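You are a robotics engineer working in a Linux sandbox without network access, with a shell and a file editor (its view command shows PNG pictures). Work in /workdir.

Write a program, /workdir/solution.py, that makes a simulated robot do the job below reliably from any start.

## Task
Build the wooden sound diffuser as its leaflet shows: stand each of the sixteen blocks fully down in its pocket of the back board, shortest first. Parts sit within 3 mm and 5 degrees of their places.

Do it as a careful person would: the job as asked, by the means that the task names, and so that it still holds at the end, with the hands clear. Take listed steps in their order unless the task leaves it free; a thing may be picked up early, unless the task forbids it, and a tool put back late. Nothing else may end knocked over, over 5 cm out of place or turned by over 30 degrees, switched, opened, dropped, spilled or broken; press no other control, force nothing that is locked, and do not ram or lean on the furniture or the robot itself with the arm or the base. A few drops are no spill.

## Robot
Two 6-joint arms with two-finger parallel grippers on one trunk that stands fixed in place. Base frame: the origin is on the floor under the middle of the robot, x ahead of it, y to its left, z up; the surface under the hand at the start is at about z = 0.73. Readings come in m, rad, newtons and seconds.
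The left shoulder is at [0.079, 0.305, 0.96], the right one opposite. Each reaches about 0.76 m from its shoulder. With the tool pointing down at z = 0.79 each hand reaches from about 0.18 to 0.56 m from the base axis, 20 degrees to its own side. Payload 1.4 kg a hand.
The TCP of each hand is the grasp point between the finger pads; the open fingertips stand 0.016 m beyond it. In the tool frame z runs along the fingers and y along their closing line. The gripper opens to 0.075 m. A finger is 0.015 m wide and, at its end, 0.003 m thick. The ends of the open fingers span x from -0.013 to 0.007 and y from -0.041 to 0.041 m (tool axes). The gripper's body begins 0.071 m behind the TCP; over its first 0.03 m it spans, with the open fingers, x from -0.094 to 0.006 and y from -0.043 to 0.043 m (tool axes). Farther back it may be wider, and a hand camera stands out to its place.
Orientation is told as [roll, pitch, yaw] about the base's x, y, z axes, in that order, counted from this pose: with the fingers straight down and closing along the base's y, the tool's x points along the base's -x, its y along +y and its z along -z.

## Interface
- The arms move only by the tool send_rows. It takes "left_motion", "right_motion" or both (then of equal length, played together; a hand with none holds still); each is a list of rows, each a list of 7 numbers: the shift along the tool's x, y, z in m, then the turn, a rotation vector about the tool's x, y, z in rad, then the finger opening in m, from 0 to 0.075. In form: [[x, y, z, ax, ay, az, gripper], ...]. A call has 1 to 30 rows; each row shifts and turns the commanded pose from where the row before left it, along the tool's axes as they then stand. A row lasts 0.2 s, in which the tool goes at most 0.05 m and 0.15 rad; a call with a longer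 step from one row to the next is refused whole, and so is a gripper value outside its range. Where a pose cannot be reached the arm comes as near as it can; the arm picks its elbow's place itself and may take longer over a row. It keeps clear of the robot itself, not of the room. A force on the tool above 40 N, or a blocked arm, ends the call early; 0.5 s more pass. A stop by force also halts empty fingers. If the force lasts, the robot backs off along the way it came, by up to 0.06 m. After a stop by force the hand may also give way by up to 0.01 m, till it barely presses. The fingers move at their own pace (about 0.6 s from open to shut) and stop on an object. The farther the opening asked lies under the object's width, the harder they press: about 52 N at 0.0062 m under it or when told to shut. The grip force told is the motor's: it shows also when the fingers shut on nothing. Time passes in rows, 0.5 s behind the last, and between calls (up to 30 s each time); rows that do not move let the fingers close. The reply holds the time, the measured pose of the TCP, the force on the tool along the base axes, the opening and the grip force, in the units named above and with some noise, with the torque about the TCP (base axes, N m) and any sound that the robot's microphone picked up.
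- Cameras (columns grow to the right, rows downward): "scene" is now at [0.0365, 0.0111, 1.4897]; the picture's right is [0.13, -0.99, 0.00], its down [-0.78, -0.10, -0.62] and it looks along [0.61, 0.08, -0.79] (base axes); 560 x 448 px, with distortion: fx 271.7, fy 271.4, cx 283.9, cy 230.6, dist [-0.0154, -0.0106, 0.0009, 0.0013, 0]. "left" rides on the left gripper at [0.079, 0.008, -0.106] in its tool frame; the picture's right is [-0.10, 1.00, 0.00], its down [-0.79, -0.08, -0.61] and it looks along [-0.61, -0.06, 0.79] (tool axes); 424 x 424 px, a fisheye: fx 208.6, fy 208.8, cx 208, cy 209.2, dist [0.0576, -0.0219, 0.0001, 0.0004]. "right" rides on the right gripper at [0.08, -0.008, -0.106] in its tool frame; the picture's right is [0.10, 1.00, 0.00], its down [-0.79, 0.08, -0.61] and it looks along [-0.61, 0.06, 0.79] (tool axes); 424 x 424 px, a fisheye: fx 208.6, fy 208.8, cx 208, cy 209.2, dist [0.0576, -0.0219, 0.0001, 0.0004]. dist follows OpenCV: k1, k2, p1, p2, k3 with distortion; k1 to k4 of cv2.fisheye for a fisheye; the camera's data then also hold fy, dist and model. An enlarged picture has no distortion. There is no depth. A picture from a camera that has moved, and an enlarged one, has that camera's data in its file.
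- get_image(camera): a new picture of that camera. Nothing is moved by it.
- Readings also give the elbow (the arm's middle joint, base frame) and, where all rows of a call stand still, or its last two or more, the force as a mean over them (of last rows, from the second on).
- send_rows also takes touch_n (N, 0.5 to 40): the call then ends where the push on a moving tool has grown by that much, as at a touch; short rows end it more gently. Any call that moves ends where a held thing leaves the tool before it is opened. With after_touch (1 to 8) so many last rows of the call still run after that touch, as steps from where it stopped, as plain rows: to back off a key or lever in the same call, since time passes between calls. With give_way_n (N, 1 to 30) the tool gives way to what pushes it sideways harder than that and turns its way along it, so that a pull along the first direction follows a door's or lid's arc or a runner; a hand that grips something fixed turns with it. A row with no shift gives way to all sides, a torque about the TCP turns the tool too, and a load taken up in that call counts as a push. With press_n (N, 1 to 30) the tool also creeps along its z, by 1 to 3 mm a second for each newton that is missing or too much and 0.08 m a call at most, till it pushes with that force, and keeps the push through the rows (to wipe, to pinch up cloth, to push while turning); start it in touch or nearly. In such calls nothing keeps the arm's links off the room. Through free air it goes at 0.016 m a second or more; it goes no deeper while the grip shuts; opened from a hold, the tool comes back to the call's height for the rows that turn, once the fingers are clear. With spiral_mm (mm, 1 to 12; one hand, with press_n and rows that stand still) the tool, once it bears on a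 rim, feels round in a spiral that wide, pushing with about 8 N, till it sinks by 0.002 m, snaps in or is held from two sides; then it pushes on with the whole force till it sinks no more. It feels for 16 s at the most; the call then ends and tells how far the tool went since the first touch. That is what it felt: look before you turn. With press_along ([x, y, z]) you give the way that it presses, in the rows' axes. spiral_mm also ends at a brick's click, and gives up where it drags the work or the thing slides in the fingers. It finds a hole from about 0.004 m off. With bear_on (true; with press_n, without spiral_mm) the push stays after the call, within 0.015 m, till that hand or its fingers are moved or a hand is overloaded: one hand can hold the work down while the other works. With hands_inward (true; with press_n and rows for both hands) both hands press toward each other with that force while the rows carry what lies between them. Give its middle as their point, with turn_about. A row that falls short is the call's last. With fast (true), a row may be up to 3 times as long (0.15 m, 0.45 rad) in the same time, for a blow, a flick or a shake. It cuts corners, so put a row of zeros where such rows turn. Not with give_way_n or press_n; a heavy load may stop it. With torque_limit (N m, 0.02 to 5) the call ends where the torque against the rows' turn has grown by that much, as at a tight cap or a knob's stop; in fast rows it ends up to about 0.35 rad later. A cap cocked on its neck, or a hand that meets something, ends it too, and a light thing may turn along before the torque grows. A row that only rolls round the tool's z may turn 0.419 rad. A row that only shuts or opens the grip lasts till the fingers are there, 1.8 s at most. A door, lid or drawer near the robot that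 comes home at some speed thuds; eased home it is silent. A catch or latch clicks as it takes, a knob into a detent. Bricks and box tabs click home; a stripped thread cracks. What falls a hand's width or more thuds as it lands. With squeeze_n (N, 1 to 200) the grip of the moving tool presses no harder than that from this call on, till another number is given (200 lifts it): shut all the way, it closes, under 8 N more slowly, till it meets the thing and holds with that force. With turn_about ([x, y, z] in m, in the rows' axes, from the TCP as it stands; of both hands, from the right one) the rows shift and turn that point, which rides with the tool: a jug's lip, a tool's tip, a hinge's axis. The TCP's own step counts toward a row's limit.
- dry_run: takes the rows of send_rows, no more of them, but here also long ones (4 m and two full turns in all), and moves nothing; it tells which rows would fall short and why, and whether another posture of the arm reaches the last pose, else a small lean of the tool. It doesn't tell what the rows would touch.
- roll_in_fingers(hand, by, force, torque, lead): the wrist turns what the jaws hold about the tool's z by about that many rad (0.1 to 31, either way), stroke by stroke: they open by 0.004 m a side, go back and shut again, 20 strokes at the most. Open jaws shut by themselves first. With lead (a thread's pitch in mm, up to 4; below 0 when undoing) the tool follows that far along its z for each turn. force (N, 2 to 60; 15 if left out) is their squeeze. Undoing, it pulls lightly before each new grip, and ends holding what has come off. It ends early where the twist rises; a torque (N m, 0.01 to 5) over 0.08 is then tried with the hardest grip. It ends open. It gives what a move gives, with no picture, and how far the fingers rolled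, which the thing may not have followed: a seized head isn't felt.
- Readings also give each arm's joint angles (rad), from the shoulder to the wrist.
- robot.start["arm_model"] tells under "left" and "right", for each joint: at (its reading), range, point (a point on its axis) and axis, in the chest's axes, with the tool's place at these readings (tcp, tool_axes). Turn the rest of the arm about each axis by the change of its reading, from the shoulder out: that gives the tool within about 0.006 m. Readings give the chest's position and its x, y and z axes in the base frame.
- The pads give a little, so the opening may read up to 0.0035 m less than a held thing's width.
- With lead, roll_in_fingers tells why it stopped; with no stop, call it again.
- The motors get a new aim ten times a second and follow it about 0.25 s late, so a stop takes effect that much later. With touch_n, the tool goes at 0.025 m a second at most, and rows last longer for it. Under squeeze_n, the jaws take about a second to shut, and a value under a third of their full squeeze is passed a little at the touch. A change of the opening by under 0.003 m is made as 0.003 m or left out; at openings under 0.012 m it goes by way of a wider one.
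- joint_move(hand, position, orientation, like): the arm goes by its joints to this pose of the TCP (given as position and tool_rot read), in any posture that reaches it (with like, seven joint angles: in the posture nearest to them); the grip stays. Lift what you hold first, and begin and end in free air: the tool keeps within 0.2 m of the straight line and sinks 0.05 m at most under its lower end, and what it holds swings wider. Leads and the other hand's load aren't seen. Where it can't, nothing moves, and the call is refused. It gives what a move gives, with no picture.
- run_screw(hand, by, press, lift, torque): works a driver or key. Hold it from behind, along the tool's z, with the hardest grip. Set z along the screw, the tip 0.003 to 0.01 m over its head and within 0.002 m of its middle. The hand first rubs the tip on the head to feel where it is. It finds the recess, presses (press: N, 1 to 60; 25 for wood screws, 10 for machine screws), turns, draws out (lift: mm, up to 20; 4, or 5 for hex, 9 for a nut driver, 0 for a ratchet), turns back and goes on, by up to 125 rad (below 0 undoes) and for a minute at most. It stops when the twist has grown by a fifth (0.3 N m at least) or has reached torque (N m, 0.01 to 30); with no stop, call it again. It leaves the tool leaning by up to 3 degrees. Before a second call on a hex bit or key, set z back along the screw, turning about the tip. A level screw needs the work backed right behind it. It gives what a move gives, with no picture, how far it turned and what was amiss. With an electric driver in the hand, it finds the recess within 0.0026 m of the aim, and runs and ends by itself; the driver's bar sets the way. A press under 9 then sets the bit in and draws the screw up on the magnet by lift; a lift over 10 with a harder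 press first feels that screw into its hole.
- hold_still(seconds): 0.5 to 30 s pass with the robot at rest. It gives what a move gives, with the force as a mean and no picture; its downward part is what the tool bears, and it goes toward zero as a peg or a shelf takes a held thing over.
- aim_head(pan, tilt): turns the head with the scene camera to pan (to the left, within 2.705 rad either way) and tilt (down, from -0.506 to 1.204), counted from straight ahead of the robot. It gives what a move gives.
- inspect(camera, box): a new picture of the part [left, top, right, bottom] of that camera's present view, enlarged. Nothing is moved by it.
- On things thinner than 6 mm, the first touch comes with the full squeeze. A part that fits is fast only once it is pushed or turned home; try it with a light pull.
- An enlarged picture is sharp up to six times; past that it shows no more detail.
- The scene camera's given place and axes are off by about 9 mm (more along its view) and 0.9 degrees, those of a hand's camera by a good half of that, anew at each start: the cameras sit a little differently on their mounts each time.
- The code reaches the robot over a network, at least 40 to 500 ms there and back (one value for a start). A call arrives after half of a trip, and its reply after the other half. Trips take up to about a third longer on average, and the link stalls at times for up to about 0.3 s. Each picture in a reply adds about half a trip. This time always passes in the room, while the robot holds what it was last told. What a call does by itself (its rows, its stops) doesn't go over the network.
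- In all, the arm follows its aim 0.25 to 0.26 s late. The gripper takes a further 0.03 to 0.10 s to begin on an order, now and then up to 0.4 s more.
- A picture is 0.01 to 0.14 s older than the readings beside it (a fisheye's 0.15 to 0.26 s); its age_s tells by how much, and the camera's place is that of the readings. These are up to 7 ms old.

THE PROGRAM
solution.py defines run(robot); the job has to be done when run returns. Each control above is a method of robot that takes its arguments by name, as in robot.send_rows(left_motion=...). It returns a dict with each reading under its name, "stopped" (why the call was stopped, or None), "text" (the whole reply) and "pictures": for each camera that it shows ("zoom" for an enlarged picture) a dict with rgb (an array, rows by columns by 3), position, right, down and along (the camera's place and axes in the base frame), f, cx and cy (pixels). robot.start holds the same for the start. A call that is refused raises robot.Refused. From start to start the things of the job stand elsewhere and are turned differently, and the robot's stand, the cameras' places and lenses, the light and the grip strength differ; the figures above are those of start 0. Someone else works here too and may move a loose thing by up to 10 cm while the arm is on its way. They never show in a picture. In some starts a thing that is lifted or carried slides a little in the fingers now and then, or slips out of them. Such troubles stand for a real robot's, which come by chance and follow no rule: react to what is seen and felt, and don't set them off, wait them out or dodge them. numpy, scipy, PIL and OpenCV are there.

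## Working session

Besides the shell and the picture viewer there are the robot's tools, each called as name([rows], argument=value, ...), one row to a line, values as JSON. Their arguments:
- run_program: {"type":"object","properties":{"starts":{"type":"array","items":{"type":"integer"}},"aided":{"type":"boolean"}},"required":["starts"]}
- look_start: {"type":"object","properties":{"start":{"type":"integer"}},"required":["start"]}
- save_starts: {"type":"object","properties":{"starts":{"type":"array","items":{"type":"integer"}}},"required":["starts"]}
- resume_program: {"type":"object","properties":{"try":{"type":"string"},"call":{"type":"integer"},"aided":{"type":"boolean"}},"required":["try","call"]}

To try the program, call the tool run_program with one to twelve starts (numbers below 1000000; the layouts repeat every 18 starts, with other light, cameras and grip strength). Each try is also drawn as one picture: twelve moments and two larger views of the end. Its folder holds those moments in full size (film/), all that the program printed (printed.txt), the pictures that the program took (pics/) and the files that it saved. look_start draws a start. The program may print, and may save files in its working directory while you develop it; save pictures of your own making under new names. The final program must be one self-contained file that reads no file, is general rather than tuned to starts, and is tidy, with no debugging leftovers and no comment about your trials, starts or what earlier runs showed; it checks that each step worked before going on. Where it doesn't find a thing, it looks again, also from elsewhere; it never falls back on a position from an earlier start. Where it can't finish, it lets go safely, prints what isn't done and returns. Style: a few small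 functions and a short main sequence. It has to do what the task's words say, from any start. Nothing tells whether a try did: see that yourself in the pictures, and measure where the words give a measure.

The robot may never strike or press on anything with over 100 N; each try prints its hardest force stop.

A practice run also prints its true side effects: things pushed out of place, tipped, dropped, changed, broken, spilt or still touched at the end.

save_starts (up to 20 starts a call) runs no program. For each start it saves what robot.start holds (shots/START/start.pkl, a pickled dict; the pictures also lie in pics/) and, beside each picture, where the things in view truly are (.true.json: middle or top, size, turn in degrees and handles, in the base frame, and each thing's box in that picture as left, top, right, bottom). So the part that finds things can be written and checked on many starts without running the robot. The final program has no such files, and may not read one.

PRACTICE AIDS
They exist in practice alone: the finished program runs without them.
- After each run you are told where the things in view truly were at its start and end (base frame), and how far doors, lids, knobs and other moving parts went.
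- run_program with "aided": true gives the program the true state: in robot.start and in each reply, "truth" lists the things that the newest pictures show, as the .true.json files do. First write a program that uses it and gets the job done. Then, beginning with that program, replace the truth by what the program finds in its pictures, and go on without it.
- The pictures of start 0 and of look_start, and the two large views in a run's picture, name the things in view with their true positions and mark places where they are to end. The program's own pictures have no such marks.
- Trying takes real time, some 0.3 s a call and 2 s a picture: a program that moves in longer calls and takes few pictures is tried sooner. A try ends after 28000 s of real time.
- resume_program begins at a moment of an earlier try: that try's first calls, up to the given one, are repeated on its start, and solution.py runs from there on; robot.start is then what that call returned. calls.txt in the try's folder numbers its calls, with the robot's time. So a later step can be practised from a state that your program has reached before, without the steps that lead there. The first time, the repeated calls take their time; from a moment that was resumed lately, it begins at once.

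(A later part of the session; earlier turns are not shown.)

```bash
cd /workdir; cat src/f_plan.py src/g_look.py
```

```text
# ---------------------------------------------------------------- planning

Move = namedtuple("Move", "cost arm block grasp width goal pocket")
TURNS = frame(turn=Rotation.create_group("O").as_rotvec())
SAME_STANCE = TURNS[abs(TURNS[:, 2, 2]) > 0.9]
LEANS = np.radians([-50, -45, -40, -35, -25, -15, -5, 3, 10, 15, 20, 25, 30, 35, 40, 45, 50, 55])
FINGERS = hand_points(WIDTH)[:, 2] > -0.059
DIAGONAL, COMFORT = 0.055, 4.2


def grasps(block, width):
    """Tool poses at which the fingers hold a block from above, by two faces or two edges, and a cost for each."""
    poses, costs = [], []
    turns = TURNS if width == WIDTH else yawed(np.pi / 4) @ SAME_STANCE
    for turn in turns[(block.pose @ turns)[:, 2, 2] > 0.55]:
        half = abs(turn[:3, :3].T) @ block.half
        shifts = (0.02 - half[0], 0, half[0] - 0.02) if half[0] > half[1] + 0.001 else [0]
        for lean, depth, shift in grid(LEANS, (0.014, 0.024) if abs(2 * half[1] - width) < 0.002 else (), shifts):
            pad = half[2] - depth + 0.008 * (np.cos(lean) + abs(np.sin(lean)))
            poses.append(turn @ frame((shift, 0, pad), (0, -lean, 0)) @ DOWN @ frame((0, 0, -0.008)))
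            costs.append(3 * (lean - 0.2) ** 2 + 0.004 / depth + 10 * abs(shift) + 2 * (width != WIDTH))
    poses = np.reshape(poses, (-1, 4, 4))
    clear = ~inside(apply(poses, hand_points(width)[~FINGERS]), Box(np.eye(4), block.half + 0.008)).any(1)
    return poses[clear], np.array(costs)[clear]


def spare(angles):
    """How far the joints are from their limits."""
    return np.minimum(angles - LIMITS[0], LIMITS[1] - angles).min(-1)


def body_shortfall(arm, angles):
    """How far the hand would have to rise to be clear of the robot's plate and shoulder, as read and in truth."""
    poses = arm.forward(np.array([angles, angles + arm.errors[:6]]))
    x, y, z = np.moveaxis(apply(poses, hand_points(DIAGONAL)), -1, 0)
    plate = x < PLATE_EDGE + np.where(z > PLATE_UNDERSIDE, 0.004, -0.02)
    return (np.where(np.hypot(x - arm.root[0], y - arm.root[1]) < 0.06, 1.0, PLATE_TOP * plate) - z).max((0, -1))


def backed(poses, rise):
    """Where the hand comes down from: higher up in the plane of its fingers, and clear of the robot's plate."""
    way = np.multiply.outer(np.clip(15 * (0.22 - poses[..., 0, 3]), 0, 0.6), (1, 0, 0)) + (0, 0, 1)
    way -= (way * poses[..., :3, 1]).sum(-1, keepdims=True) * poses[..., :3, 1]
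    return frame(rise * way / way[..., 2:]) @ poses


def room(poses, terrain, width, part=slice(None)):
    """The widest margin that the hand, or a part of it, keeps from everything with its fingers opened by as much."""
    margins, free = np.zeros(len(poses)), np.arange(len(poses))
    for margin, heights in zip(MARGINS, terrain):
        hand = hand_points(min(width + 2 * margin, 0.075))[part]
        free = free[shortfall(apply(poses[free], hand), heights) < -0.002 - margin / 8]
        margins[free] = margin
    return margins


def blind(arm, poses):
    """Whether the robot's plate hides each pose's place from the hand's camera on the way down."""
    eyes, spots = (backed(poses, 0.035) @ arm.mount)[:, :3, 3], poses[:, :3, 3]
    share = np.clip((eyes[:, 2] - PLATE_TOP) / (eyes[:, 2] - spots[:, 2]), 0, 1)
    return eyes[:, 0] + share * (spots[:, 0] - eyes[:, 0]) < PLATE_EDGE + 0.005


def effort(arm, poses, terrain, width, rise=0.07):
    """A cost for coming down to each pose from so high; endless where the arm can't."""
    costs = np.full(len(poses), np.inf)
    able = np.nonzero(poses[:, 2, 2] < -0.5)[0]
    if len(able):
        angles = arm.angles_for(np.array([backed(poses[able], share * rise) for share in (0, 0.4, 1)]))
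        slack = spare(angles).min(0)
        near = (slack > 0.04) & (poses[able, 0, 3] < 0.34)
        if near.any():
            slack[near] *= body_shortfall(arm, angles[:, near]).max(0) < 0
        able, slack = able[slack > 0.04], slack[slack > 0.04]
    if len(able):
        with np.errstate(divide="ignore"):
            costs[able] = (0.008 / room(poses[able], terrain, width)) ** 2 + 0.03 / slack + 6 * blind(arm, poses[able])
    for failure in arm.failures:
        costs += 1.5 * (norm((poses - failure)[:, :3] * (1, 1, 1, 15), axis=(1, 2)) < 0.4)
    return costs


def easiest(arm, block, holds, width, taking, goal, terrain):
    """The best of these holds for bringing a block to a goal, any way round."""
    ends = goal @ SAME_STANCE
    poses = (ends[:, None] @ holds).reshape(-1, 4, 4)
    costs = effort(arm, poses, terrain, width, max(0.07, 0.02 + HEIGHTS[block.kind])).reshape(len(ends), -1) + taking
    end, hold = np.unravel_index(costs.argmin(), costs.shape)
    return Move(costs.min(), arm, block, holds[hold], width, ends[end], None)


def moves(arms, world, block, goals, width=WIDTH):
    """For each goal the easiest way to bring the block there with one grip."""
    best = [Move(np.inf, None, block, None, width, goal, None) for goal in goals]
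    terrain, (holds, base) = world.terrain(block), grasps(block, width)
    for arm in arms:
        taking = base + effort(arm, block.pose @ holds, terrain, width)
        able = np.isfinite(taking)
        for i, goal in enumerate(goals if able.any() else ()):
            if taking.min() < best[i].cost:
                move = easiest(arm, block, holds[able], width, taking[able], goal, terrain)
                best[i] = move if move.cost < best[i].cost else best[i]
    return best


def placements(arms, world, blocks):
    """A move into a pocket for each of these blocks of one kind, with the pockets shared out for the best."""
    others = stamp(world.ground.copy(), [b for b in world.loose if all(b is not block for block in blocks)])
    pockets = [pocket for pocket in world.vacant(blocks[0].kind)
               if shortfall(apply(world.board, POCKETS[pocket] + BLOCK_SHELL * (0.021, 0.021, 0)), others) < 0.002]
    table = [moves(arms, world, block, [world.seat(pocket).pose for pocket in pockets]) for block in blocks]
    costs = np.array([[min(move.cost, 99) for move in row] for row in table])
    return [table[i][j]._replace(pocket=pockets[j]) for i, j in zip(*linear_sum_assignment(costs))]


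def free_places(world, block, stances):
    """Poses in which a block could be set down on the table, at the most open spots."""
    empty = np.uint8(world.relief(block) < TABLE + 0.003)
    clearance = CELL * cv2.distanceTransform(empty, cv2.DIST_L2, 5) * world.field
    rule_out(clearance, block.pose, 0.025)
    places = []
    while len(places) < 10 and clearance.max() > norm((stances[0, :2, :3] * block.half).sum(1)) + 0.006:
        spot = frame((*MAP_CORNER + CELL * np.array(np.unravel_index(clearance.argmax(), MAP_SHAPE)), 0))
        rule_out(clearance, spot, 0.05)
        places.append([on_table(block._replace(pose=spot @ stance)).pose for stance in stances])
    return places


def relays(arms, world, block, stances, width=WIDTH):
    """For each free spot the easiest way to set the block down there, the best first."""
    goals = [pose for place in free_places(world, block, stances) for pose in place]
    options = moves(arms, world, block, goals, width)
    spots = [options[first:first + len(stances)] for first in range(0, len(options), len(stances))]
    return sorted((move for move in (min(spot, key=cost_of) for spot in spots) if move.arm), key=cost_of)


def cost_of(move):
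    return move.cost


def imagined(world, move):
    """The world as it would be after a block was set down."""
    after = copy.copy(world)
    after.forget(move.block)
    after.loose.append(move.block._replace(pose=move.goal))
    return after


def set_aside(arms, world, block):
    """Ways to stand a block on a free spot, or else to lay it down where it can be stood up afterward."""
    options = relays(arms, world, block, UPRIGHT[::3])
    if not options or options[0].cost > COMFORT:
        options = sorted(options + relays(arms, world, block, UPRIGHT[::3], DIAGONAL), key=cost_of)
    if options:
        return options
    for move in relays(arms, world, block, LYING[::3]):
        after = imagined(world, move)
        upright = [on_table(block._replace(pose=frame(move.goal[:3, 3]) @ stance)).pose for stance in UPRIGHT[::3]]
        standing = min(map(cost_of, moves(arms, after, after.loose[-1], upright)))
        options.append(move._replace(cost=move.cost + min(standing, 20)))
    return sorted(options, key=cost_of)


def nearest_rest(arm, world):
    """The handiest way to set down the block that a hand holds, upright if possible."""
    block, terrain = arm.held._replace(pose=arm.pose @ arm.held.pose), world.terrain()
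    places = free_places(world, block, UPRIGHT[::3]) + free_places(world, block, LYING[::3])
    move = min((easiest(arm, block, inv(arm.held.pose)[None], round(arm.gap, 3),
                        5 * norm((goal - block.pose)[:2, 3]) - 4 * abs(goal[2, 2]), goal, terrain)
                for place in places for goal in place), key=cost_of, default=None)
    if move is None or move.cost == np.inf:
        raise Mishap("there is no free place for the block")
    return move


def in_the_way(arms, world, block):
    """What the best grip on a block costs, with the clearing of its way, and the loose blocks to be cleared."""
    bare, others = copy.copy(world), [other for other in world.loose if other is not block]
    bare.loose, best = [], (np.inf, [])
    maps = [stamp(np.zeros(MAP_SHAPE), grown([other], MARGINS[3])) for other in others]
    for width in (WIDTH, DIAGONAL):
        holds, costs = grasps(block, width)
        costs += np.min([effort(arm, block.pose @ holds, bare.terrain(), width) for arm in arms], axis=0)
        points = apply(block.pose @ holds, hand_points(width + 2 * MARGINS[3]))
        met = np.reshape([shortfall(points, heights) > 0 for heights in maps], (len(maps), len(holds)))
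        costs += 2.5 * met.sum(0)
        if costs.min(initial=np.inf) < best[0]:
            best = costs.min(), list(itertools.compress(others, met[:, costs.argmin()]))
    return best


def detours(arms, world, due):
    """Ways to set a due block or one that is in the way down elsewhere, costed with what is left to do then."""
    queue = list(due)
    for rank, block in enumerate(queue):
        options, is_due = set_aside(arms, world, block), rank < len(due)
        if is_due or not options or options[0].cost > COMFORT:
            queue += [other for other in in_the_way(arms, world, block)[1] if all(other is not b for b in queue)]
        for move in options if is_due else options[:4]:
            after = imagined(world, move)
            left = [other for other in after.loose if other.kind == due[0].kind]
            later = min(map(cost_of, placements(arms, after, left)), default=np.inf)
            if later > COMFORT:
                later = min(later, (12 if is_due else 3) + min(in_the_way(arms, after, other)[0] for other in left))
            yield move._replace(cost=move.cost + later)


def next_move(arms, world, patience):
    """Fallen blocks go back to the table, then the shortest go in, by a detour if need be. None if nothing can go."""
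    for block in sorted((block for block in world.loose if not is_flat(block)), key=lambda block: -block.pose[2, 3]):
        for move in set_aside(arms, world, block):
            return move
    due = [block for block in world.loose if block.kind == world.due()]
    options = [move for move in placements(arms, world, due) if move.arm] if due else []
    if not options or patience and min(map(cost_of, options)) > COMFORT:
        options += detours(arms, world, due)
    return min(options, key=cost_of, default=None)


# ---------------------------------------------------------------- getting about

CLEARANCE, CRUISE = 0.015, 0.85


def travel(arm, world, goal):
    """Crosses to a pose or above it. A held block stays low, so that it can't fall far, and climbs where it must."""
    if arm.adrift:
        arm.reset()
    heights, points = world.terrain()[-1], hand_points(max(arm.gap, arm.opening))
    if arm.held:
        points = np.r_[points, apply(arm.held.pose, BLOCK_SHELL * arm.held.half)]

    def lack(angles, heights):
        return np.maximum(shortfall(apply(arm.pose_at(angles), points), heights), body_shortfall(arm, angles) - 0.008)

    line = np.linspace(arm.angles, arm.reach(goal), 41)
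    poses, floor = arm.pose_at(line), heights if arm.held else np.maximum(heights, CRUISE - CLEARANCE)
    way = np.r_[0, np.cumsum(norm(np.diff(apply(poses, points), axis=0), axis=2).max(1))]
    lifts, path = np.zeros(len(line)), line
    for _ in range(8):
        needed = lack(path, floor) + CLEARANCE
        if needed.max() < 0.002:
            break
        lifts = (lifts + np.maximum(needed, 0) - abs(way - way[:, None])).max(1)
        path = arm.reach(raised(poses, lifts))
    if lack(path, heights).max() > -CLEARANCE / 2:
        raise Mishap("there is no free way for the hand")
    dbg("travel", arm.name, "lifts", lifts[::10] * 1e3, "tries", _, "lack %.1f" % (1e3 * lack(path, heights).max()))  #DBG
    if lifts[0] > 0.002:
        arm.slide(arm.pose_at(path[0]), 0.06, 0)
    arm.follow(path[1:], 0.1 if arm.held else 0.2)


def park(arms, world):
    for arm in arms:
        if norm((arm.pose - arm.home)[:3, 3]) > 0.08:
            travel(arm, world, arm.home)


# ---------------------------------------------------------------- looking

WIDE_LOOK, BOARD_LOOK = ((0.03, -0.04, 0.02), 150), ((0, 0, 0.03), 55)
CLOSE_LOOKS = (((0.03, 0.12, 0.015), 105), ((0.03, -0.17, 0.015), 105))
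SWEEPS = (((0.3, 0.16, 0.94), -70, 0), ((0.26, 0.3, 0.94), -30, 0), ((0.45, 0.14, 0.94), -20, 15),
          ((0.45, 0.3, 0.94), 0, 15), ((0.36, 0.32, 0.96), 50, 5))


def look(arm, world, target, size, spread=0.015, needed=True):
    """A picture from the hand, set right by what is known to be in it. The arm learns from it where it is."""
    view = arm.picture(target, size)
    before, view.score = arm.pose, 0  #DBG
    known = view.register(*world.landmarks(view, arm.boxes()), target, spread)
    dbg("look", arm.name, "score %.2f" % view.score, "fix", deg(twist(inv(before) @ view.pose @ inv(arm.mount))).round(1))  #DBG
    show(view, world, arm)  #DBG
    if known:
        arm.learn(view.pose @ inv(arm.mount))
    elif needed:
        raise Mishap("the hand's camera does not show what was expected")
    return view


def locate_board(head):
    """Finds the board, whose front edge faces the robot, and sets the head's pose and colours right by it."""
    head.gains = 1
    board = find_board(head.picture((0.43, -0.03, RIM), 130), (0.42, -0.02), 0.2, np.radians(np.arange(-44, 45, 4)))
    if board is not None:
        view = head.picture(board[:3, 3], 55)
        board = find_board(view, board[:2, 3], 0.01, [twist(board)[5]])
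    if board is None:
        raise Mishap("the board is not to be seen")
    head.gains, eye = balance(view, board), head.eye[:3, 3]
    level = frame(eye + (board[:3, 3] - eye) * (RIM - eye[2]) / (board[2, 3] - eye[2])) @ yawed(twist(board)[5])
    dbg("board", deg(twist(board)), deg(twist(level)), head.gains)  #DBG
    head.eye = level @ inv(board) @ head.eye
    return level


def discover(head):
    """Finds the board, the leaflet and its pattern, the blocks and what else stands near."""
    board = locate_board(head)
    view = head.picture(board[:3, 3] + (0.3, 0, 0.1), 90)
    leaflet = find_leaflet(view, board)
    if leaflet is None:
        raise Mishap("the leaflet is not to be seen")
    world = World(board, leaflet)
    for offset, size in (*CLOSE_LOOKS, WIDE_LOOK):
        wide = head.picture(world.point(offset), size)
        for kind, count in world.lacking().items():
            world.loose += [fit.block for fit in search_flat(wide, kind, UPRIGHT, world.area, world.boxes())[:count]]
    world.pattern = read_map(view, leaflet, world.blocks())
    world.ground = np.maximum(world.ground, clutter_heights(wide, world))
    spots = np.array([board[:2, 3]] + [block.pose[:2, 3] for block in world.loose])
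    world.field, world.area = hull(spots), np.c_[spots.min(0) - 0.12, spots.max(0) + 0.12]
    dbg("discovered", len(world.loose), world.pattern)  #DBG
    show(wide, world)  #DBG
    return world


def calibrate(arm, world):
    """Finds from a look at the board where the fingers are in the hand's camera and where the hand truly is."""
    for yaw, lean, rise in ((40, 15, 0.17), (25, 20, 0.19), (55, 10, 0.18)):
        travel(arm, world, pointing(world.point((0.02, 0, rise)), -yaw * arm.side, lean))
        view = arm.picture(apply(arm.pose, np.array((0, 0, 0.06))), 125)
        lines, shifts = pieces(FINGER_LINES + (0, arm.gap / 2, 0), 4), np.arange(-0.02, 0.021, 0.002)
        fingers, score = view.locate(np.r_[lines, lines * (1, -1, 1)], arm.pose @ frame(grid(shifts, shifts, shifts)),
                                     np.repeat((0.006, 0.001), 3), 0.003)
        board = find_board(view, world.board[:2, 3], 0.06, np.linspace(-0.1, 0.1, 5) + twist(world.board)[5])
        dbg("calibrate", arm.name, score, deg(twist(inv(arm.pose) @ fingers)), board is not None and deg(twist(inv(world.board) @ board)))  #DBG
        if score > 0.7 and board is not None:
            arm.mount, arm.gains = inv(fingers) @ view.pose, arm.gains * balance(view, board)
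            arm.learn(world.board @ inv(board) @ fingers)
            look(arm, world, world.point(0), 125)
            if not world.pattern:
                view = look(arm, world, world.point((0.2, -0.1, 0.02)), 120, needed=False)
                world.pattern = read_map(view, world.leaflet, world.blocks() + arm.boxes())
            return park([arm], world)
    raise Mishap(f"the {arm.name} hand's camera does not find the board")


def look_down(arms, world, spot):
    """Brings the nearer hand above a spot. Gives that arm and its picture."""
    arm = arms[int(spot[1] < world.board[1, 3])]
    park([other for other in arms if other is not arm], world)
    travel(arm, world, pointing((max(spot[0], 0.25) + 0.02, spot[1], RIM + 0.14), -20 * arm.side, 10))
    return arm, look(arm, world, spot, 110, needed=False)


def vantages(head, arms, world, kind):
    """Ever more pictures in which a missing block might show, each with its camera and the area to be searched."""
    yield head, world.wide, world.area
    for spot in world.suspects(world.wide, kind, world.area, []):
        yield *look_down(arms, world, spot), spot[:2, None] + (-0.04, 0.04)
    for ((x, y, z), yaw, lean), arm in itertools.product(SWEEPS, arms):
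        park([other for other in arms if other is not arm], world)
        travel(arm, world, pointing((x, y * arm.side + world.board[1, 3], z), yaw * arm.side, lean))
        yield arm, look(arm, world, apply(arm.pose, np.array((-0.05, 0, 0.17))), 165, needed=False), world.area


def sightings(head, arms, world, kind):
    """Batches of fits of a missing block, flat on the table or in any pose, from one picture after another."""
    for camera, view, area in vantages(head, arms, world, kind):
        boxes = world.boxes() + camera.boxes()
        yield [fit for stances in (UPRIGHT, LYING) for fit in search_flat(view, kind, stances, area, boxes)]
        for spot in world.suspects(view, kind, area, camera.boxes()):
            dbg("suspect", camera.name, NAMES[kind], spot)  #DBG
            yield search_tumbled(camera.close_up(spot), kind, spot, boxes, world.relief())


def seek(head, arms, world, kind):
    """Looks for a missing block till a fit is beyond doubt, or else takes the best one. Tells if it has found it."""
    fits = []
    for batch in sightings(head, arms, world, kind):
        fits += filter(world.believes, batch)
        if batch: dbg("  fits", [(round(float(f.score), 2), bool(world.believes(f))) for f in batch][-4:], max(batch, key=score_of).block.pose[:3, 3])  #DBG
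        if any(fit.score > 0.8 for fit in fits):
            break
    if fits:
        world.admit(max(fits, key=score_of).block)
    park(arms, world)
    return bool(fits)


def review(head, arms, world):
    """Checks the seated blocks. A hand's camera decides on those that are unconfirmed or that the head's doubts."""
    view = head.picture(world.point(BOARD_LOOK[0]), BOARD_LOOK[1])
    for pocket, block in list(world.seated.items()):
        if pocket not in world.trusted or world.verdict(view, pocket, []) < 0 and world.changed(block):
            arm, close = look_down(arms, world, block.pose[:3, 3])
            if world.verdict(close, pocket, arm.boxes()) < 0:
                del world.seated[pocket]
            dbg("DOUBTED", pocket, pocket in world.seated, _LAST["review"][-2:])  #DBG
    world.trusted = set(world.seated)
    park(arms, world)


def survey(head, arms, world):
    """Brings what is known up to date, and seeks the blocks that are not where they were."""
    world.compare(head.picture(world.point(WIDE_LOOK[0]), WIDE_LOOK[1]))
    for block in world.follow(world.wide, world.loose, [], 0.004):
        if world.changed(block) and world.follow(head.close_up(block.pose[:3, 3]), [block], []):
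            world.lose(block)
    review(head, arms, world)
    dbg("review", [item for item in _LAST.pop("review", []) if int(item.split(":")[0]) in world.seated])  #DBG
    if world.lacking() != world.sought:
        for kind in world.lacking():
            while kind in world.lacking() and seek(head, arms, world, kind):
                pass
        world.sought = world.lacking()
    if not world.lacking():
        world.before, world.earlier, world.counted = world.wide, world.blocks(), True
    dbg("survey", len(world.seated), len(world.loose), world.lacking(), audit(world))  #DBG
    n = _N[0]; _N[0] = world.wide.n; show(world.wide, world); _N[0] = n  #DBG
```

```bash
cd /workdir; cat src/h_act.py src/z_main.py; cat dev/build.py; cat dev/c1.py; cat dev/o1.txt dev/o2.txt | cut -c1-400
```

```text
# ---------------------------------------------------------------- taking and placing

SLIPS = grid(np.arange(-12, 13), [0], np.arange(-9, 22), [0], np.arange(-240, 241, 30), [0]) / 1000
CAUGHT = 0.0065  # a foot that has sunk so far is past the chamfers
NUDGES = 0.0018 * np.array([(0, 0, 0), (0, 0, 0), (0, 0, 0), (1, 0, 0), (-1, 0, 0), (0, 1, 0), (0, -1, 0)])


def offset(pose, goal):
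    """How far a pose is from a goal in x, y and yaw, and the point at which that holds."""
    return np.r_[(goal - pose)[:2, 3], twist(goal @ inv(pose))[5]], pose[:3, 3]


def follow_block(arm, world, block, size):
    """Looks at a loose block from above and gives it as it stands now."""
    view = look(arm, world, block.pose[:3, 3], size, needed=False)
    if any(other is block for other in world.follow(view, world.loose, arm.boxes())):
        world.lose(block)
    for other in world.loose:
        if other.kind == block.kind and norm((other.pose - block.pose)[:3, 3]) < 0.02:
            return other
    raise Mishap("the block is no longer where it was")


def approach(arm, world, move):
    """Brings the hand above the block. Gives the move again, changed if the closer look calls for it."""
    for _ in range(3):
        travel(arm, world, backed(move.block.pose @ move.grasp, 0.05))
        block = follow_block(arm, world, move.block, 120)
        if effort(arm, (block.pose @ move.grasp)[None], world.terrain(block), move.width)[0] < move.cost + 3:
            return move._replace(block=block)
        move = moves([arm], world, block, [move.goal], move.width)[0]._replace(pocket=move.pocket)
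        dbg("REPLANNED", move.cost)  #DBG
        if move.arm is None:
            break
    raise Mishap("there is no room for the hand")


def measure_held(arm, world, doubt, lead=0.25):
    """Finds in the hand's picture how the block sits between the fingers. It has slid if that fits better by a lead."""
    if not arm.holds():
        raise Mishap("the block is not between the fingers")
    view = arm.picture(apply(arm.pose, np.array((0, 0, 0.02))), 78)
    block = arm.held._replace(pose=arm.pose @ arm.held.pose)
    edges = apply(arm.held.pose, outline(view, block, world.boxes() + arm.boxes(False)))
    if len(edges) < 8:
        return
    slack = np.array((doubt, 0.0001, doubt, 0.001, 3 * doubt, 0.002))
    kept = view.locate(edges, arm.pose[None], slack, 4 * doubt)
    slips = arm.pose @ frame(SLIPS[:, :3], SLIPS[:, 3:])
    slid = view.locate(edges, slips, slack + (0.001, 0, 0.001, 0, 0.01, 0), 0.001)
    pose = slid[0] if slid[1] > kept[1] + lead else kept[0]
    dbg("held kept %.2f" % kept[1], deg(twist(inv(arm.pose) @ kept[0]))[::2].round(1), "slid %.2f" % slid[1], deg(twist(inv(arm.pose) @ slid[0]))[::2].round(1), "SLID" * int(pose is slid[0]))  #DBG
    show(view, world, arm, [apply(pose, edges)])  #DBG
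    arm.held = arm.held._replace(pose=inv(arm.pose) @ pose @ arm.held.pose)


def pick(arm, world, move):
    """Takes a block by its top and lifts it a little."""
    goal = move.block.pose @ move.grasp
    margin = max(room(goal[None], world.terrain(move.block), move.width, FINGERS)[0], MARGINS[0])
    arm.opening = min(move.width + 2 * margin + 0.002, 0.075)
    arm.slide(backed(goal, 0.035), 0.05)
    block = follow_block(arm, world, move.block, 100)
    goal = block.pose @ move.grasp
    arm.trim(lambda: offset(arm.pose, backed(goal, (arm.pose - goal)[2, 3])), 0.0004 + margin / 8)
    arm.slide(goal, 0.03)
    dbg("margin", margin, "at grasp", deg(twist(inv(goal) @ arm.pose)).round(1))  #DBG
    if norm((arm.pose - goal)[:3, 3]) > 0.009:
        raise Mishap("the fingers do not get down beside the block")
    arm.grip(0.0)
    world.forget(block)
    miss = twist(inv(arm.pose) @ goal) * (1, 0, 1, 0, 1, 0)
    arm.held = block._replace(pose=frame(miss[:3], miss[3:]) @ inv(move.grasp))
    dbg("gap %.1f" % (1e3 * arm.gap))  #DBG
    if not arm.holds():
        raise Mishap("the fingers do not hold the block")
    arm.slide(backed(arm.pose, 0.03), 0.04)
    measure_held(arm, world, 0.0007 if is_flat(block) and move.width == WIDTH else 0.002)


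def let_go(arm, world):
    """Opens the fingers as far as there is room and draws them off upward."""
    width = max(round(arm.gap, 3), WIDTH)
    margin = np.clip(room(arm.pose[None], world.terrain(), width, FINGERS)[0], 0.003, 0.008)
    arm.held = None
    arm.grip(min(width + 2 * margin, 0.075))
    arm.slide(backed(arm.pose, 0.04), 0.03)


def land(arm, world, foot, mouth):
    """Lines the block's foot up with a pocket's mouth and lowers it by the shoulder alone. Tells if it is on it."""
    def swing(rise):
        point = (arm.pose @ foot)[:3, 3]
        return SHOULDER * (rise + mouth[2, 3] - point[2]) / arm.rates(point)[2, 1]

    height = (arm.pose @ foot - mouth)[2, 3]
    if height > 0.035:
        arm.slide(raised(mouth @ inv(foot), height - 0.008), 0.02)
    arm.slide(arm.pose_at(arm.angles_for(mouth @ inv(foot)) + swing(0.006) - swing(0)), 0.03)
    if (arm.pose @ foot - mouth)[2, 3] > 0.015:
        dbg("HIGH", deg(twist(inv(mouth) @ arm.pose @ foot)))  #DBG
        return False
    look(arm, world, mouth[:3, 3], 100, 0.006, needed=False)
    arm.trim(lambda: offset(arm.pose_at(arm.angles + swing(-0.0007)) @ foot, mouth), 0.0004)
    hover = deg(twist(inv(mouth) @ arm.pose @ foot))  #DBG
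    zs = []  #DBG
    for _ in range(3):
        if (arm.pose @ foot - mouth)[2, 3] > -0.001:
            arm.send([arm.aims + share * swing(-0.005) for share in (0.3, 0.5, 0.7, 0.9, 1, 1)])
            zs.append(round(1e3 * float((arm.pose @ foot - mouth)[2, 3]), 1))  #DBG
    dbg("hover", hover.round(1), "landed", deg(twist(inv(mouth) @ arm.pose @ foot))[:3].round(1), zs)  #DBG
    return norm((arm.pose @ foot - mouth)[:2, 3]) < 0.0025 and (arm.pose @ foot - mouth)[2, 3] < 0.006


def push(arm, foot, mouth):
    """Presses the block down, and again as long as that takes it deeper. Gives how far its foot is in."""
    sunk = 0.002
    for _ in range(3):
        with contextlib.suppress(Mishap):
            arm.drive(arm.reach(raised(arm.pose, np.linspace(-0.002, -0.018, 6))), 2)
        dbg("force", arm.reply[arm.name + "_force"], "j2 %.2f" % arm.angles[2])  #DBG
        before, sunk = sunk, (mouth - arm.pose @ foot)[2, 3]
        dbg("PUSHED" if sunk > CAUGHT else "RIM", deg(twist(inv(mouth) @ arm.pose @ foot)).round(1))  #DBG
        if norm((mouth - arm.pose @ foot)[:2, 3]) > 0.008:
            raise Mishap("the block turns between the fingers")
        if sunk > POCKET_DEPTH - 0.001 or sunk < before + 0.003:
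            break
    return sunk


def insert(arm, world, goal):
    """Brings the held block down into its pocket. Where it meets the rim, that tells its true depth in the hand."""
    to_foot = inv(goal) @ frame(goal[:3, 3] - (0, 0, HEIGHTS[arm.held.kind] / 2))
    mouth, on_rim = raised(goal @ to_foot, POCKET_DEPTH), None

    def depth(tool):
        return (mouth - tool @ arm.held.pose @ to_foot)[2, 3]

    travel(arm, world, raised(goal @ inv(arm.held.pose), POCKET_DEPTH + 0.022))
    for nudge in NUDGES:
        look(arm, world, mouth[:3, 3], 110)
        if on_rim is None:
            measure_held(arm, world, 0.0004)
        else:
            measure_held(arm, world, 0.0007, 0.07)
            ray = (arm.held.pose @ to_foot - arm.mount)[:3, 3]
            shift = 0.6 * np.clip(0.0015 - depth(on_rim), -0.003, 0.003) * ray / norm(ray)
            dbg("contact depth %.1f" % (1e3 * depth(on_rim)))  #DBG
            arm.held = arm.held._replace(pose=frame(shift) @ arm.held.pose)
        if land(arm, world, arm.held.pose @ to_foot, mouth @ frame(nudge)):
            if push(arm, arm.held.pose @ to_foot, mouth) > CAUGHT:
                measure_held(arm, world, 0.0007, 0.35)
                dbg("in", deg(twist(inv(mouth) @ arm.pose @ arm.held.pose @ to_foot)).round(1))  #DBG
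                if depth(arm.pose) > CAUGHT - 0.001:
                    return
            on_rim = arm.pose
        arm.slide(raised(arm.pose, max(depth(arm.pose) + 0.022, 0.01)), 0.03)
    raise Mishap("the block does not go into its pocket")


def confirm(arm, world, pocket):
    """Looks at a block that was just let go. Unless it is seen to be down, the next review looks at it again."""
    seat = world.seated[pocket] = world.seat(pocket)
    verdict = world.verdict(look(arm, world, seat.pose[:3, 3], 110, 0.006, needed=False), pocket, arm.boxes())
    dbg("confirm", verdict, _LAST.pop("review"))  #DBG
    if verdict > 0:
        world.trusted.add(pocket)


def set_down(arm, world, goal):
    """Stands or lays the held block on the table."""
    travel(arm, world, raised(goal @ inv(arm.held.pose), 0.02))
    look(arm, world, goal[:3, 3], 130, needed=False)
    measure_held(arm, world, 0.0004)
    for rise, speed in ((0.012, 0.04), (-0.011, 0.02)):
        arm.slide(raised(goal @ inv(arm.held.pose), rise), speed)
    block = arm.held._replace(pose=arm.pose @ arm.held.pose)
    dbg("set down", deg(twist(inv(goal) @ block.pose)).round(1))  #DBG
    if abs((block.pose - goal)[2, 3]) > 0.007:
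        rule_out(world.field, goal, 0.03)
        arm.slide(raised(arm.pose, 0.03), 0.04)
        raise Mishap("the block does not come to rest on the table")
    let_go(arm, world)
    world.loose.append(on_table(block))


def carry_out(world, move):
    """Takes a block and puts it into its pocket or onto the table. A grip that went wrong is avoided afterward."""
    arm = move.arm
    dbg("MOVE", NAMES[move.block.kind], arm.name, move.pocket, "%.1f" % move.cost, move.block.pose[:3, 3], "lean %.0f" % np.degrees(np.arcsin(-(move.goal @ move.grasp)[2, 0])), "DIAG" * (move.width > WIDTH), move.goal[:2, 3])  #DBG
    try:
        move = approach(arm, world, move)
        pick(arm, world, move)
        arm.drop = _RNG.random() < SPILL  #DBG
        if move.pocket is None:
            return set_down(arm, world, move.goal)
        insert(arm, world, move.goal)
    except Mishap:
        arm.failures.append((move.goal if arm.holds() else move.block.pose) @ move.grasp)
        raise
    let_go(arm, world)
    confirm(arm, world, move.pocket)


def clear(arms, world):
    """Sets down what a hand still holds, opens the fingers and takes both hands out of the way."""
    for arm in arms:
        if arm.holds():
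            move = nearest_rest(arm, world)
            try:
                set_down(arm, world, move.goal)
            except Mishap:
                arm.failures.append(move.goal @ move.grasp)
                raise
        elif arm.held or arm.opening < WIDTH:
            let_go(arm, world)
    park(arms, world)


# ---------------------------------------------------------------- the job

def prepare(head, arms):
    """Takes stock of the table and calibrates the hands. Where that fails, it looks again from another angle."""
    for arm in arms:
        arm.follow(arm.reach(arm.home)[None], 0.15)
    for pan, tilt in ((0, 1.0), (-0.15, 0.85), (0.15, 1.15)):
        world = None
        try:
            head.aim(pan, tilt)
            world = discover(head)
            for arm in arms:
                calibrate(arm, world)
            if world.pattern:
                return world
            print("The leaflet can't be read.")
        except Mishap as mishap:
            print(f"Looking again: {mishap}.")
            if world:
                park(arms, world)


def build(robot, head, arms, world):
    """Moves one block after another, with a new look at the table before each."""
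    asides = idle = 0
    for rounds_left in range(70, 0, -1):
        try:
            clear(arms, world)
            survey(head, arms, world)
            if len(world.seated) == 16 or idle > 2 or rounds_left < 4:
                return
            move = next_move(arms, world, asides < 5)
            idle = 0 if move else idle + 1
            if move:
                asides = asides + 1 if move.pocket is None else 0
                carry_out(world, move)
            else:
                world.mistrust()
        except (Mishap, robot.Refused) as mishap:
            print(f"Trying anew: {mishap}.")
            dbg("MISHAP", mishap)  #DBG
            state("m%d" % _N[0], world, arms)  #DBG


def run(robot):
    head, arms = Head(robot), [Arm(robot, name) for name in ("left", "right")]
    world = prepare(head, arms)
    if not world:
        return print("Not done: the kit was not made out, so no block was moved.")
    build(robot, head, arms, world)
    empty = [f"{NAMES[kind]} {len(world.vacant(kind))}" for kind in range(4) if world.vacant(kind)]
    print("Not done: pockets still empty: " + ", ".join(empty) if empty else "All sixteen blocks are in their pockets.")
import sys,glob
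final='final' in sys.argv
extra=[a for a in sys.argv[1:] if a.endswith('.py')]
files=sorted(glob.glob('/workdir/src/[a-y]_*.py'))+(extra or sorted(glob.glob('/workdir/src/z_*.py')))
text=''.join(open(f).read() for f in files)
if final: text=''.join(l for l in text.splitlines(True) if not l.rstrip().endswith('#DBG'))
else: text=text.replace('NAMES = (',open('/workdir/dev/dbg.py').read()+'\nNAMES = (',1)
if not final: text+='''

_run = run


def run(robot):
    import traceback
    try:
        _run(robot)
    except Exception as e:
        dbg("CRASH", traceback.format_exc()); print("CRASH", repr(e)[:150])
'''
compile(text,'solution.py','exec'); open('/workdir/solution.py','w').write(text); print(len(text.splitlines()),'lines')
from h import *
def play(W,arms,limit=30):
    out=[]; rel=0
    while W.loose and len(out)<limit:
        m=next_move(arms,W,rel<4)
        if m is None: out.append('STUCK'); break
        T=W.terrain(m.block); r=room(np.array([m.block.pose@m.grasp,m.goal@m.grasp]),T,m.width)*1e3
        tag='%s%s%d:%d/%d'%('POTD'[m.block.kind]+'x'*(m.width>WIDTH),m.arm.name[0],round(lean_of(m.goal@m.grasp)),*r)
        W.forget(m.block)
        if m.pocket is None: rel+=1; W.loose.append(m.block._replace(pose=m.goal)); out.append('[%s %.2f,%.2f>%.2f,%.2f%s c%.0f]'%(tag,*m.block.pose[:2,3],*m.goal[:2,3],'' if abs(m.goal[2,2])>.9 else ' lying',m.cost))
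        else: rel=0; W.seated[m.pocket]=W.seat(m.pocket); out.append(tag+('!%.0f'%m.cost if m.cost>4 else ''))
    return out
if __name__=='__main__':
  for s in map(int,sys.argv[1:]):
    W,arms=true_world(s); t0=time.time()
    print(s,' '.join(play(W,arms)),'%.0fs'%(time.time()-t0),flush=True)
0 Pl15:16/16 Pr10:16/16 Pr25:16/12 [Tr10:16/16 0.46,-0.27>0.31,0.12 c4] Pr45:8/8 Or3:16/16 Ol10:16/16 Or15:16/12 Ol25:16/16 Tl15:16/16 Tr20:16/16 Tr10:16/16 Tl30:16/12 Dr15:16/16 Dl25:16/16 Dr25:16/12 Dl35:16/16 3s
1 Pr20:16/16 Pl35:16/12 Pr10:12/12 [Dl20:16/16 0.49,0.13>0.52,0.12 c3] Pr25:8/16 Or10:16/16 Or15:16/12 Ol30:16/16 Or40:16/16 Tl15:16/16 Tr10:16/16 Tr15:16/16 Tr25:16/12 Dr15:16/16 Dl15:16/16 Dl25:16/16 Dr30:16/12 3s
2 Pl15:16/16 Pr20:16/16 Pr35:16/12 Pl30:8/12 Or20:16/16 Ol15:16/16 Ol25:16/16 Or15:16/12 Tl15:16/16 Tr20:16/16 Tr25:16/12 Tl35:16/16 Dr15:16/16 Dl15:16/16 Dr15:16/12 Dr30:16/16 2s
3 Pr10:16/16 Pr20:16/16 Pl15:12/16 Pl25:8/12 Or40:12/16 Ol40:8/16 [Dr20:16/16 0.55,-0.17>0.40,-0.16 c2] Or35:16/16 [Tl40:16/16 0.63,0.10>0.44,0.16 c5] Ol40:8/8 Tl20:16/16 Tl20:16/16 Tr30:16/12 Tr30:16/12 Dr15:16/16 Dl15:16/16 Dl30:16/16 [Dxr45:16/16 0.63,-0.03>0.50,-0.22 c5] Dr25:16/12 7s
4 Pr15:16/16 Pr3:12/16 Pl3:12/16 Pl30:12/12 Ol15:16/16 Ol20:16/16 [Dr15:16/16 0.25,-0.33>0.35,-0.21 c2] Or-15:16/16 [Tr10:16/16 0.25,-0.21>0.33,-0.32 c3] Or-25:12/12 Tr10:16/16 Tl15:16/16 Tr15:16/16 Tr25:16/12 Dr15:16/16 Dl15:16/16 Dl15:16/16 Dr15:16/12 5s
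5 Pr15:16/16 Pl20:16/16 Pl25:12/12 Pr45:8/16 Or10:16/16 Or20:16/16 Or10:12/16 Ol40:12/8 Tl15:16/16 Tr25:16/16 Tr10:16/16 Tl30:16/12 Dr15:16/16 Dl15:16/16 Dr15:16/12 Dr35:16/16 2s
6 Pl10:16/16 Pr35:12/12 Pr10:8/12 [Dl15:16/16 0.43,0.13>0.29,0.12 c3] Pl35:8/16 Or15:16/16 Or10:16/16 Ol15:16/16 [Dl15:16/16 0.29,0.12>0.41,0.12 c2] Ol15:16/8 Tr10:16/16 Tl15:16/16 Tr3:16/16 Tr25:16/12 Dl15:16/16 Dr15:16/16 Dl15:16/16 Dr15:16/12 5s
7 Pl15:16/16 Pr20:16/16 Pl35:12/12 [Pxr40:4/16 0.66,-0.32>0.59,-0.15 c9] Pr25:16/12 Or10:16/16 Ol20:12/16 Or3:16/12 Ol30:16/16 Tr15:16/16 Tr15:16/12 Tl20:16/8 Tl40:12/16 Dl15:16/16 Dr15:16/16 Dr35:16/16 Dl30:16/12 4s
8 Pl10:16/16 Pr20:16/16 Pl3:8/16 [Pxr40:6/16 0.58,0.03>0.41,-0.23 c6] Pr20:16/12 Or10:16/16 Ol15:16/16 Or25:16/16 Or25:16/12 Tr10:16/16 Tr15:16/16 Tl40:16/16 [Dl30:16/16 0.60,0.15>0.51,0.17 c3] Tl30:16/12 Dr15:16/16 Dl15:16/16 Dl25:16/16 Dr30:16/12 4s
9 Pr40:12/16 [Dl15:16/16 0.41,0.19>0.45,0.20 c2] Pl15:16/12 Pr30:8/16 [Dr20:16/16 0.47,-0.20>0.55,-0.30 c3] Pr35:16/8 Or15:16/16 Or20:16/16 Or10:16/12 Or40:8/16 Tl15:16/16 Tr25:16/16 Tr30:16/12 Tl40:8/16 Dr15:16/16 Dl15:16/16 Dl35:16/16 Dr25:16/12 12s
10 Pl15:16/16 Pr15:12/16 Pr30:16/16 Pr20:16/8 Or10:16/16 Or10:16/16 Or15:16/12 Ol35:8/16 Tr15:16/16 Tl30:16/16 Tl25:16/8 Tr15:8/12 Dl15:16/16 Dr15:16/16 Dl25:16/16 Dl35:16/8 2s
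11 Pr15:16/16 Pr20:16/16 Pl30:8/16 [Dl15:16/16 0.49,0.20>0.28,0.13 c4] Pl35:8/8 Or15:16/16 Or30:16/16 Or10:8/16 Or30:6/16 Tl10:16/16 Tr15:16/16 Tr10:16/16 Tl30:16/12 Dl15:16/16 Dr15:16/16 Dl35:16/12 Dr50:8/16 2s
12 Pr20:16/16 Pl3:16/16 Pr25:12/16 Pl20:8/12 Or10:16/16 Or25:16/16 Ol3:16/16 Or30:8/12 Tr15:16/16 Tl15:16/16 Tl10:12/16 Tr25:16/12 Dr15:16/16 Dl15:16/16 Dr25:16/16 Dr15:16/12 2s
13 Pr15:16/12 Pl25:6/16 [Tl-5:12/12 0.43,0.20>0.37,0.19 c2] Pl3:16/16 [Tl35:16/16 0.59,0.08>0.58,0.06 c4] Pl40:8/12 Or15:16/16 Ol3:16/16 [Tl35:16/16 0.58,0.06>0.44,0.12 c7] [Tr35:16/16 0.58,-0.07>0.50,-0.32 c3] Or40:16/16 [Dr15:16/16 0.49,-0.21>0.40,-0.31 c8] [Oxr50:8/12 0.61,-0.34>0.30,-0.23 c6] Or15:16/12 Tl10:16/16 Tl20:16/16 Tr20:16/16 Tr25:16/12 Dr15:16/16 Dl15:16/16 Dl25:16/16 Dr10:16/16 15s
14 Pl15:16/16 Pr20:12/16 Pl15:12/12 Pl35:12/12 Or15:16/16 Ol15:12/16 Ol25:16/16 [Dr20:16/16 0.50,-0.29>0.30,-0.33 c2] Or3:16/12 Tr15:16/16 Tr25:16/16 Tr45:16/16 [Txl-25:8/16 0.62,0.21>0.31,0.16 c6] Tr25:16/12 Dr15:16/16 Dl15:16/16 Dl25:16/16 Dr20:16/12 3s
15 Pr10:16/16 Pl3:12/16 Pr20:12/12 Pl20:8/16 Ol15:16/16 Or20:16/16 Ol25:16/16 [Tr10:16/16 0.29,-0.23>0.33,-0.22 c3] Or-15:8/12 Tl15:16/16 Tl15:16/16 Tr15:16/16 Tr25:16/12 Dl15:16/16 Dr15:16/16 Dl3:16/16 Dr15:16/12 3s
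16 Pl20:12/16 Pl10:16/16 Pr20:8/16 [Tr15:16/16 0.50,-0.21>0.47,-0.26 c3] Pr35:16/8 Or15:16/16 Or15:16/16 Or25:16/12 Ol45:16/16 Tl15:16/16 Tr25:16/16 Tr30:16/12 Tl35:12/16 Dl20:16/16 Dr20:16/16 Dr30:16/12 Dr55:16/16 3s
17 Pl20:12/16 Pr25:12/12 [Pxl-25:16/16 0.20,0.21>0.33,0.21 c5] Pl3:16/16 [Pxr30:8/16 0.49,-0.33>0.28,0.21 c5] Pl3:12/12 Or10:16/16 Ol15:16/16 Or20:16/16 Ol25:16/12 Tl15:16/16 Tl15:16/16 Tr10:16/16 Tr25:16/12 Dl15:16/16 Dr10:16/16 Dr15:16/16 Dr10:16/16 8s
```

```bash
cd /workdir/dev; cp o1.txt o1_c1.txt; cp o2.txt o2_c1.txt; cat c7.py; ./c1all c7.py | cut -c1-300
```

```text
from h import *
# offline: travel feasibility for every planned move and sweep
class Sim(Arm):
    def follow(s,corners,speed,rest=2): s.log.append(np.array(corners)); s.angles=np.array(corners)[-1]
for s in map(int,sys.argv[1:]):
    W,_=true_world(s); arms=[Sim(Fake(s),n) for n in ('left','right')]; out=[]; rel=0
    for a in arms: a.log=[]; a.angles=a.reach(a.home)
    if s==int(sys.argv[1]):
        for ((x,y,z),yaw,lean),a in itertools.product(SWEEPS,arms):
            g=pointing((x,y*a.side+W.board[1,3],z),yaw*a.side,lean); travel(a,W,g); print(a.name,x,y,deg(twist(inv(g)@a.pose)).round(0),round(spare(a.angles),2))
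        park(arms,W)
    t0=time.time()
    while W.loose:
        m=next_move(arms,W,rel<4); a=m.arm; a.opening=a.gap=.056
        try:
            travel(a,W,backed(m.block.pose@m.grasp,.05)); z1=a.pose[2,3]; l1=lean_of(a.pose)-lean_of(m.block.pose@m.grasp)
            W.forget(m.block); a.held=m.block._replace(pose=inv(m.grasp)); a.angles=a.reach(backed(m.block.pose@m.grasp,.03)); a.opening=0; a.gap=.039
            travel(a,W,raised(m.goal@m.grasp,.0345 if m.pocket is not None else .02)); foot=(a.pose_at(a.log[-1])@a.held.pose)[:,2,3]-HEIGHTS[m.block.kind]/2
            e=norm((a.pose@a.held.pose-m.goal)[:2,3])
            out.append('%d%s/%d-%d%s'%(z1*1e3,'(%d)'%l1 if abs(l1)>1 else '',(foot.max()-TABLE)*1e3,(foot[-1]-TABLE)*1e3,'!%.0f'%(e*1e3) if e>.001 else ''))
            a.held=None; a.angles=a.reach(backed(m.goal@m.grasp,.04)); a.opening=a.gap=.056
            if m.pocket is None: rel+=1; W.loose.append(m.block._replace(pose=m.goal))
            else: rel=0; W.seated[m.pocket]=W.seat(m.pocket)
            park(arms,W)
        except Mishap as e: out.append('MISHAP %s'%e); print(a.name,bool(a.held),a.angles,a.pose[:3,3],a.reach(m.block.pose@m.grasp),a.reach(m.goal@m.grasp),m.block.pose[:3,3],m.goal[:3,3]); break
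    print(s,' '.join(out),'%.0fs'%(time.time()-t0),flush=True)
left 0.3 0.16 [0. 0. 0. 0. 0. 0.] 0.34
right 0.3 0.16 [-0.  0. -0. -0.  0.  0.] 0.38
left 0.26 0.3 [ 0.  0. -0. -0. -0. -0.] 0.38
right 0.26 0.3 [ 0.  0.  0. -0.  0.  0.] 0.37
left 0.45 0.14 [ 0. -0.  0.  0. -0.  0.] 0.44
right 0.45 0.14 [-0.  0. -0.  0. -0.  0.] 0.52
left 0.45 0.3 [ 0.  0. -0. -0.  0.  0.] 0.54
right 0.45 0.3 [ 0.  0. -0. -0.  0.  0.] 0.54
left 0.36 0.32 [ 0.  0.  0.  0. -0.  0.] 0.33
right 0.36 0.32 [ 0. -0.  0. -0. -0. -0.] 0.34
0 867/105-49 867/50-50 867/62-60 867/106-74 866/62-60 866/60-60 867/105-65 867/80-80 866/105-61 867/104-80 867/108-80 867/105-80 867/100-100 867/100-100 867/100-100 873/120-120 867/100-100 4s
1 867/105-49 867/110-60 865/104-60 867/29-19 865/60-50 867/85-60 867/81-80 867/108-60 867/60-60 867/105-80 867/85-80 867/80-80 867/100-100 867/100-100 867/101-100 867/100-100 873/120-120 3s
2 867/49-49 867/50-50 867/71-60 867/85-60 867/105-60 867/60-60 867/87-60 867/81-80 867/80-80 867/82-80 867/100-100 867/100-80 867/101-100 867/100-100 873/120-120 867/100-100 3s
3 867/50-50 867/105-49 867/49-49 867/85-60 867/105-60 867/105-60 867/31-20 867/66-60 867/60-20 867/105-80 867/81-80 867/80-80 867/100-100 867/105-100 867/100-100 867/101-100 867/100-100 866/43-20 873/120-120 7s
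4 867/50-50 866/49-49 866/85-60 867/66-60 867/62-60 867/83-60 867/31-19 867/105-60 867/46-20 868/80-80 867/105-80 867/100-80 867/100-80 867/100-100 867/105-100 867/100-100 867/100-100 873/120-120 7s
5 867/105-49 867/85-49 867/61-60 865/50-50 867/60-60 867/105-60 867/105-60 867/82-80 867/80-80 867/109-80 867/80-80 867/101-100 867/100-100 867/101-100 873/120-120 867/100-100 3s
6 867/50-50 867/105-60 867/105-60 867/30-19 867/87-49 867/60-60 867/60-60 867/85-60 867/30-19 867/105-80 867/80-80 867/100-80 866/100-100 867/100-100 867/105-100 867/105-100 867/100-100 873/120-120 6s
7 867/85-50 867/49-49 867/109-60 867/97-20 867/60-60 867/105-60 867/85-60 866/85-80 867/85-60 867/80-80 867/105-100 867/100-100 867/106-80 867/100-100 873/100-100 867/100-100 873/121-120 4s
8 867/49-49 867/104-49 866/105-60 867/65-20 867/60-60 867/60-60 867/61-60 867/60-60 867/81-80 867/84-80 867/82-80 867/105-80 873/85-19 867/100-100 867/100-100 867/101-100 867/100-100 873/121-120 5s
left 0.3 0.16 [0. 0. 0. 0. 0. 0.] 0.34
right 0.3 0.16 [ 0.  0. -0.  0.  0.  0.] 0.38
left 0.26 0.3 [ 0.  0. -0. -0. -0. -0.] 0.38
right 0.26 0.3 [ 0. -0. -0. -0.  0. -0.] 0.37
left 0.45 0.14 [ 0. -0.  0.  0. -0.  0.] 0.44
right 0.45 0.14 [ 0.  0.  0. -0.  0. -0.] 0.52
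left 0.45 0.3 [ 0.  0.  0.  0. -0. -0.] 0.54
right 0.45 0.3 [ 0.  0.  0.  0. -0. -0.] 0.54
left 0.36 0.32 [ 0.  0. -0. -0.  0.  0.] 0.33
right 0.36 0.32 [ 0. -0.  0. -0.  0. -0.] 0.34
9 867/49-49 867/29-19 867/65-60 867/88-50 867/65-42 866/66-60 867/60-60 867/65-60 867/80-80 867/60-60 867/80-80 867/84-80 867/100-100 867/102-80 867/100-100 867/101-100 867/100-100 873/120-120 13s
10 867/105-49 867/50-50 867/49-49 867/61-60 867/60-60 867/84-60 867/81-80 867/108-60 867/80-80 867/102-80 867/105-100 867/105-100 867/100-100 867/100-100 867/100-100 873/121-120 3s
11 867/50-50 867/49-49 867/107-49 867/105-65 867/86-60 867/60-60 867/60-60 867/82-80 867/105-60 867/105-80 867/80-80 867/80-80 867/101-100 867/101-100 867/120-100 873/120-120 889/102-100 4s
12 867/49-49 866/105-60 867/50-50 867/104-60 867/60-60 867/105-60 866/60-60 867/104-80 867/105-80 867/81-80 867/125-80 867/104-100 867/100-100 867/101-100 867/100-100 873/120-120 3s
13 867/105-58 867/110-49 876/51-31 866/60-60 867/28-20 867/65-60 867/106-60 866/60-60 867/45-20 867/85-19 867/60-60 867/29-19 871/114-53 867/105-80 867/106-80 867/102-80 867/81-80 867/100-100 867/105-100 867/105-100 867/100-100 873/120-120 17s
14 867/105-54 867/50-50 867/61-60 867/60-60 867/65-60 867/106-60 867/60-60 867/65-19 866/80-80 867/80-80 867/109-80 866/100-80 896/105-43 867/106-100 867/100-100 867/100-100 867/100-100 873/120-120 4s
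15 867/49-49 866/105-60 867/60-60 867/105-49 867/85-60 867/62-60 867/80-60 867/29-19 867/85-80 867/80-80 867/80-80 867/80-80 867/100-100 867/100-100 867/100-100 872/100-100 873/120-120 4s
16 867/55-49 867/104-49 867/85-50 867/29-19 867/65-60 867/60-60 867/97-60 867/105-80 866/60-60 867/105-80 867/80-80 867/102-100 867/102-80 867/104-100 867/100-100 873/120-120 874/100-100 3s
17 867/85-50 867/49-49 868/29-20 866/85-60 867/107-19 866/105-60 867/105-60 867/60-60 867/105-60 867/80-80 867/80-80 867/80-80 867/105-100 867/104-100 867/100-100 867/100-100 867/100-100 873/120-120 10s
```

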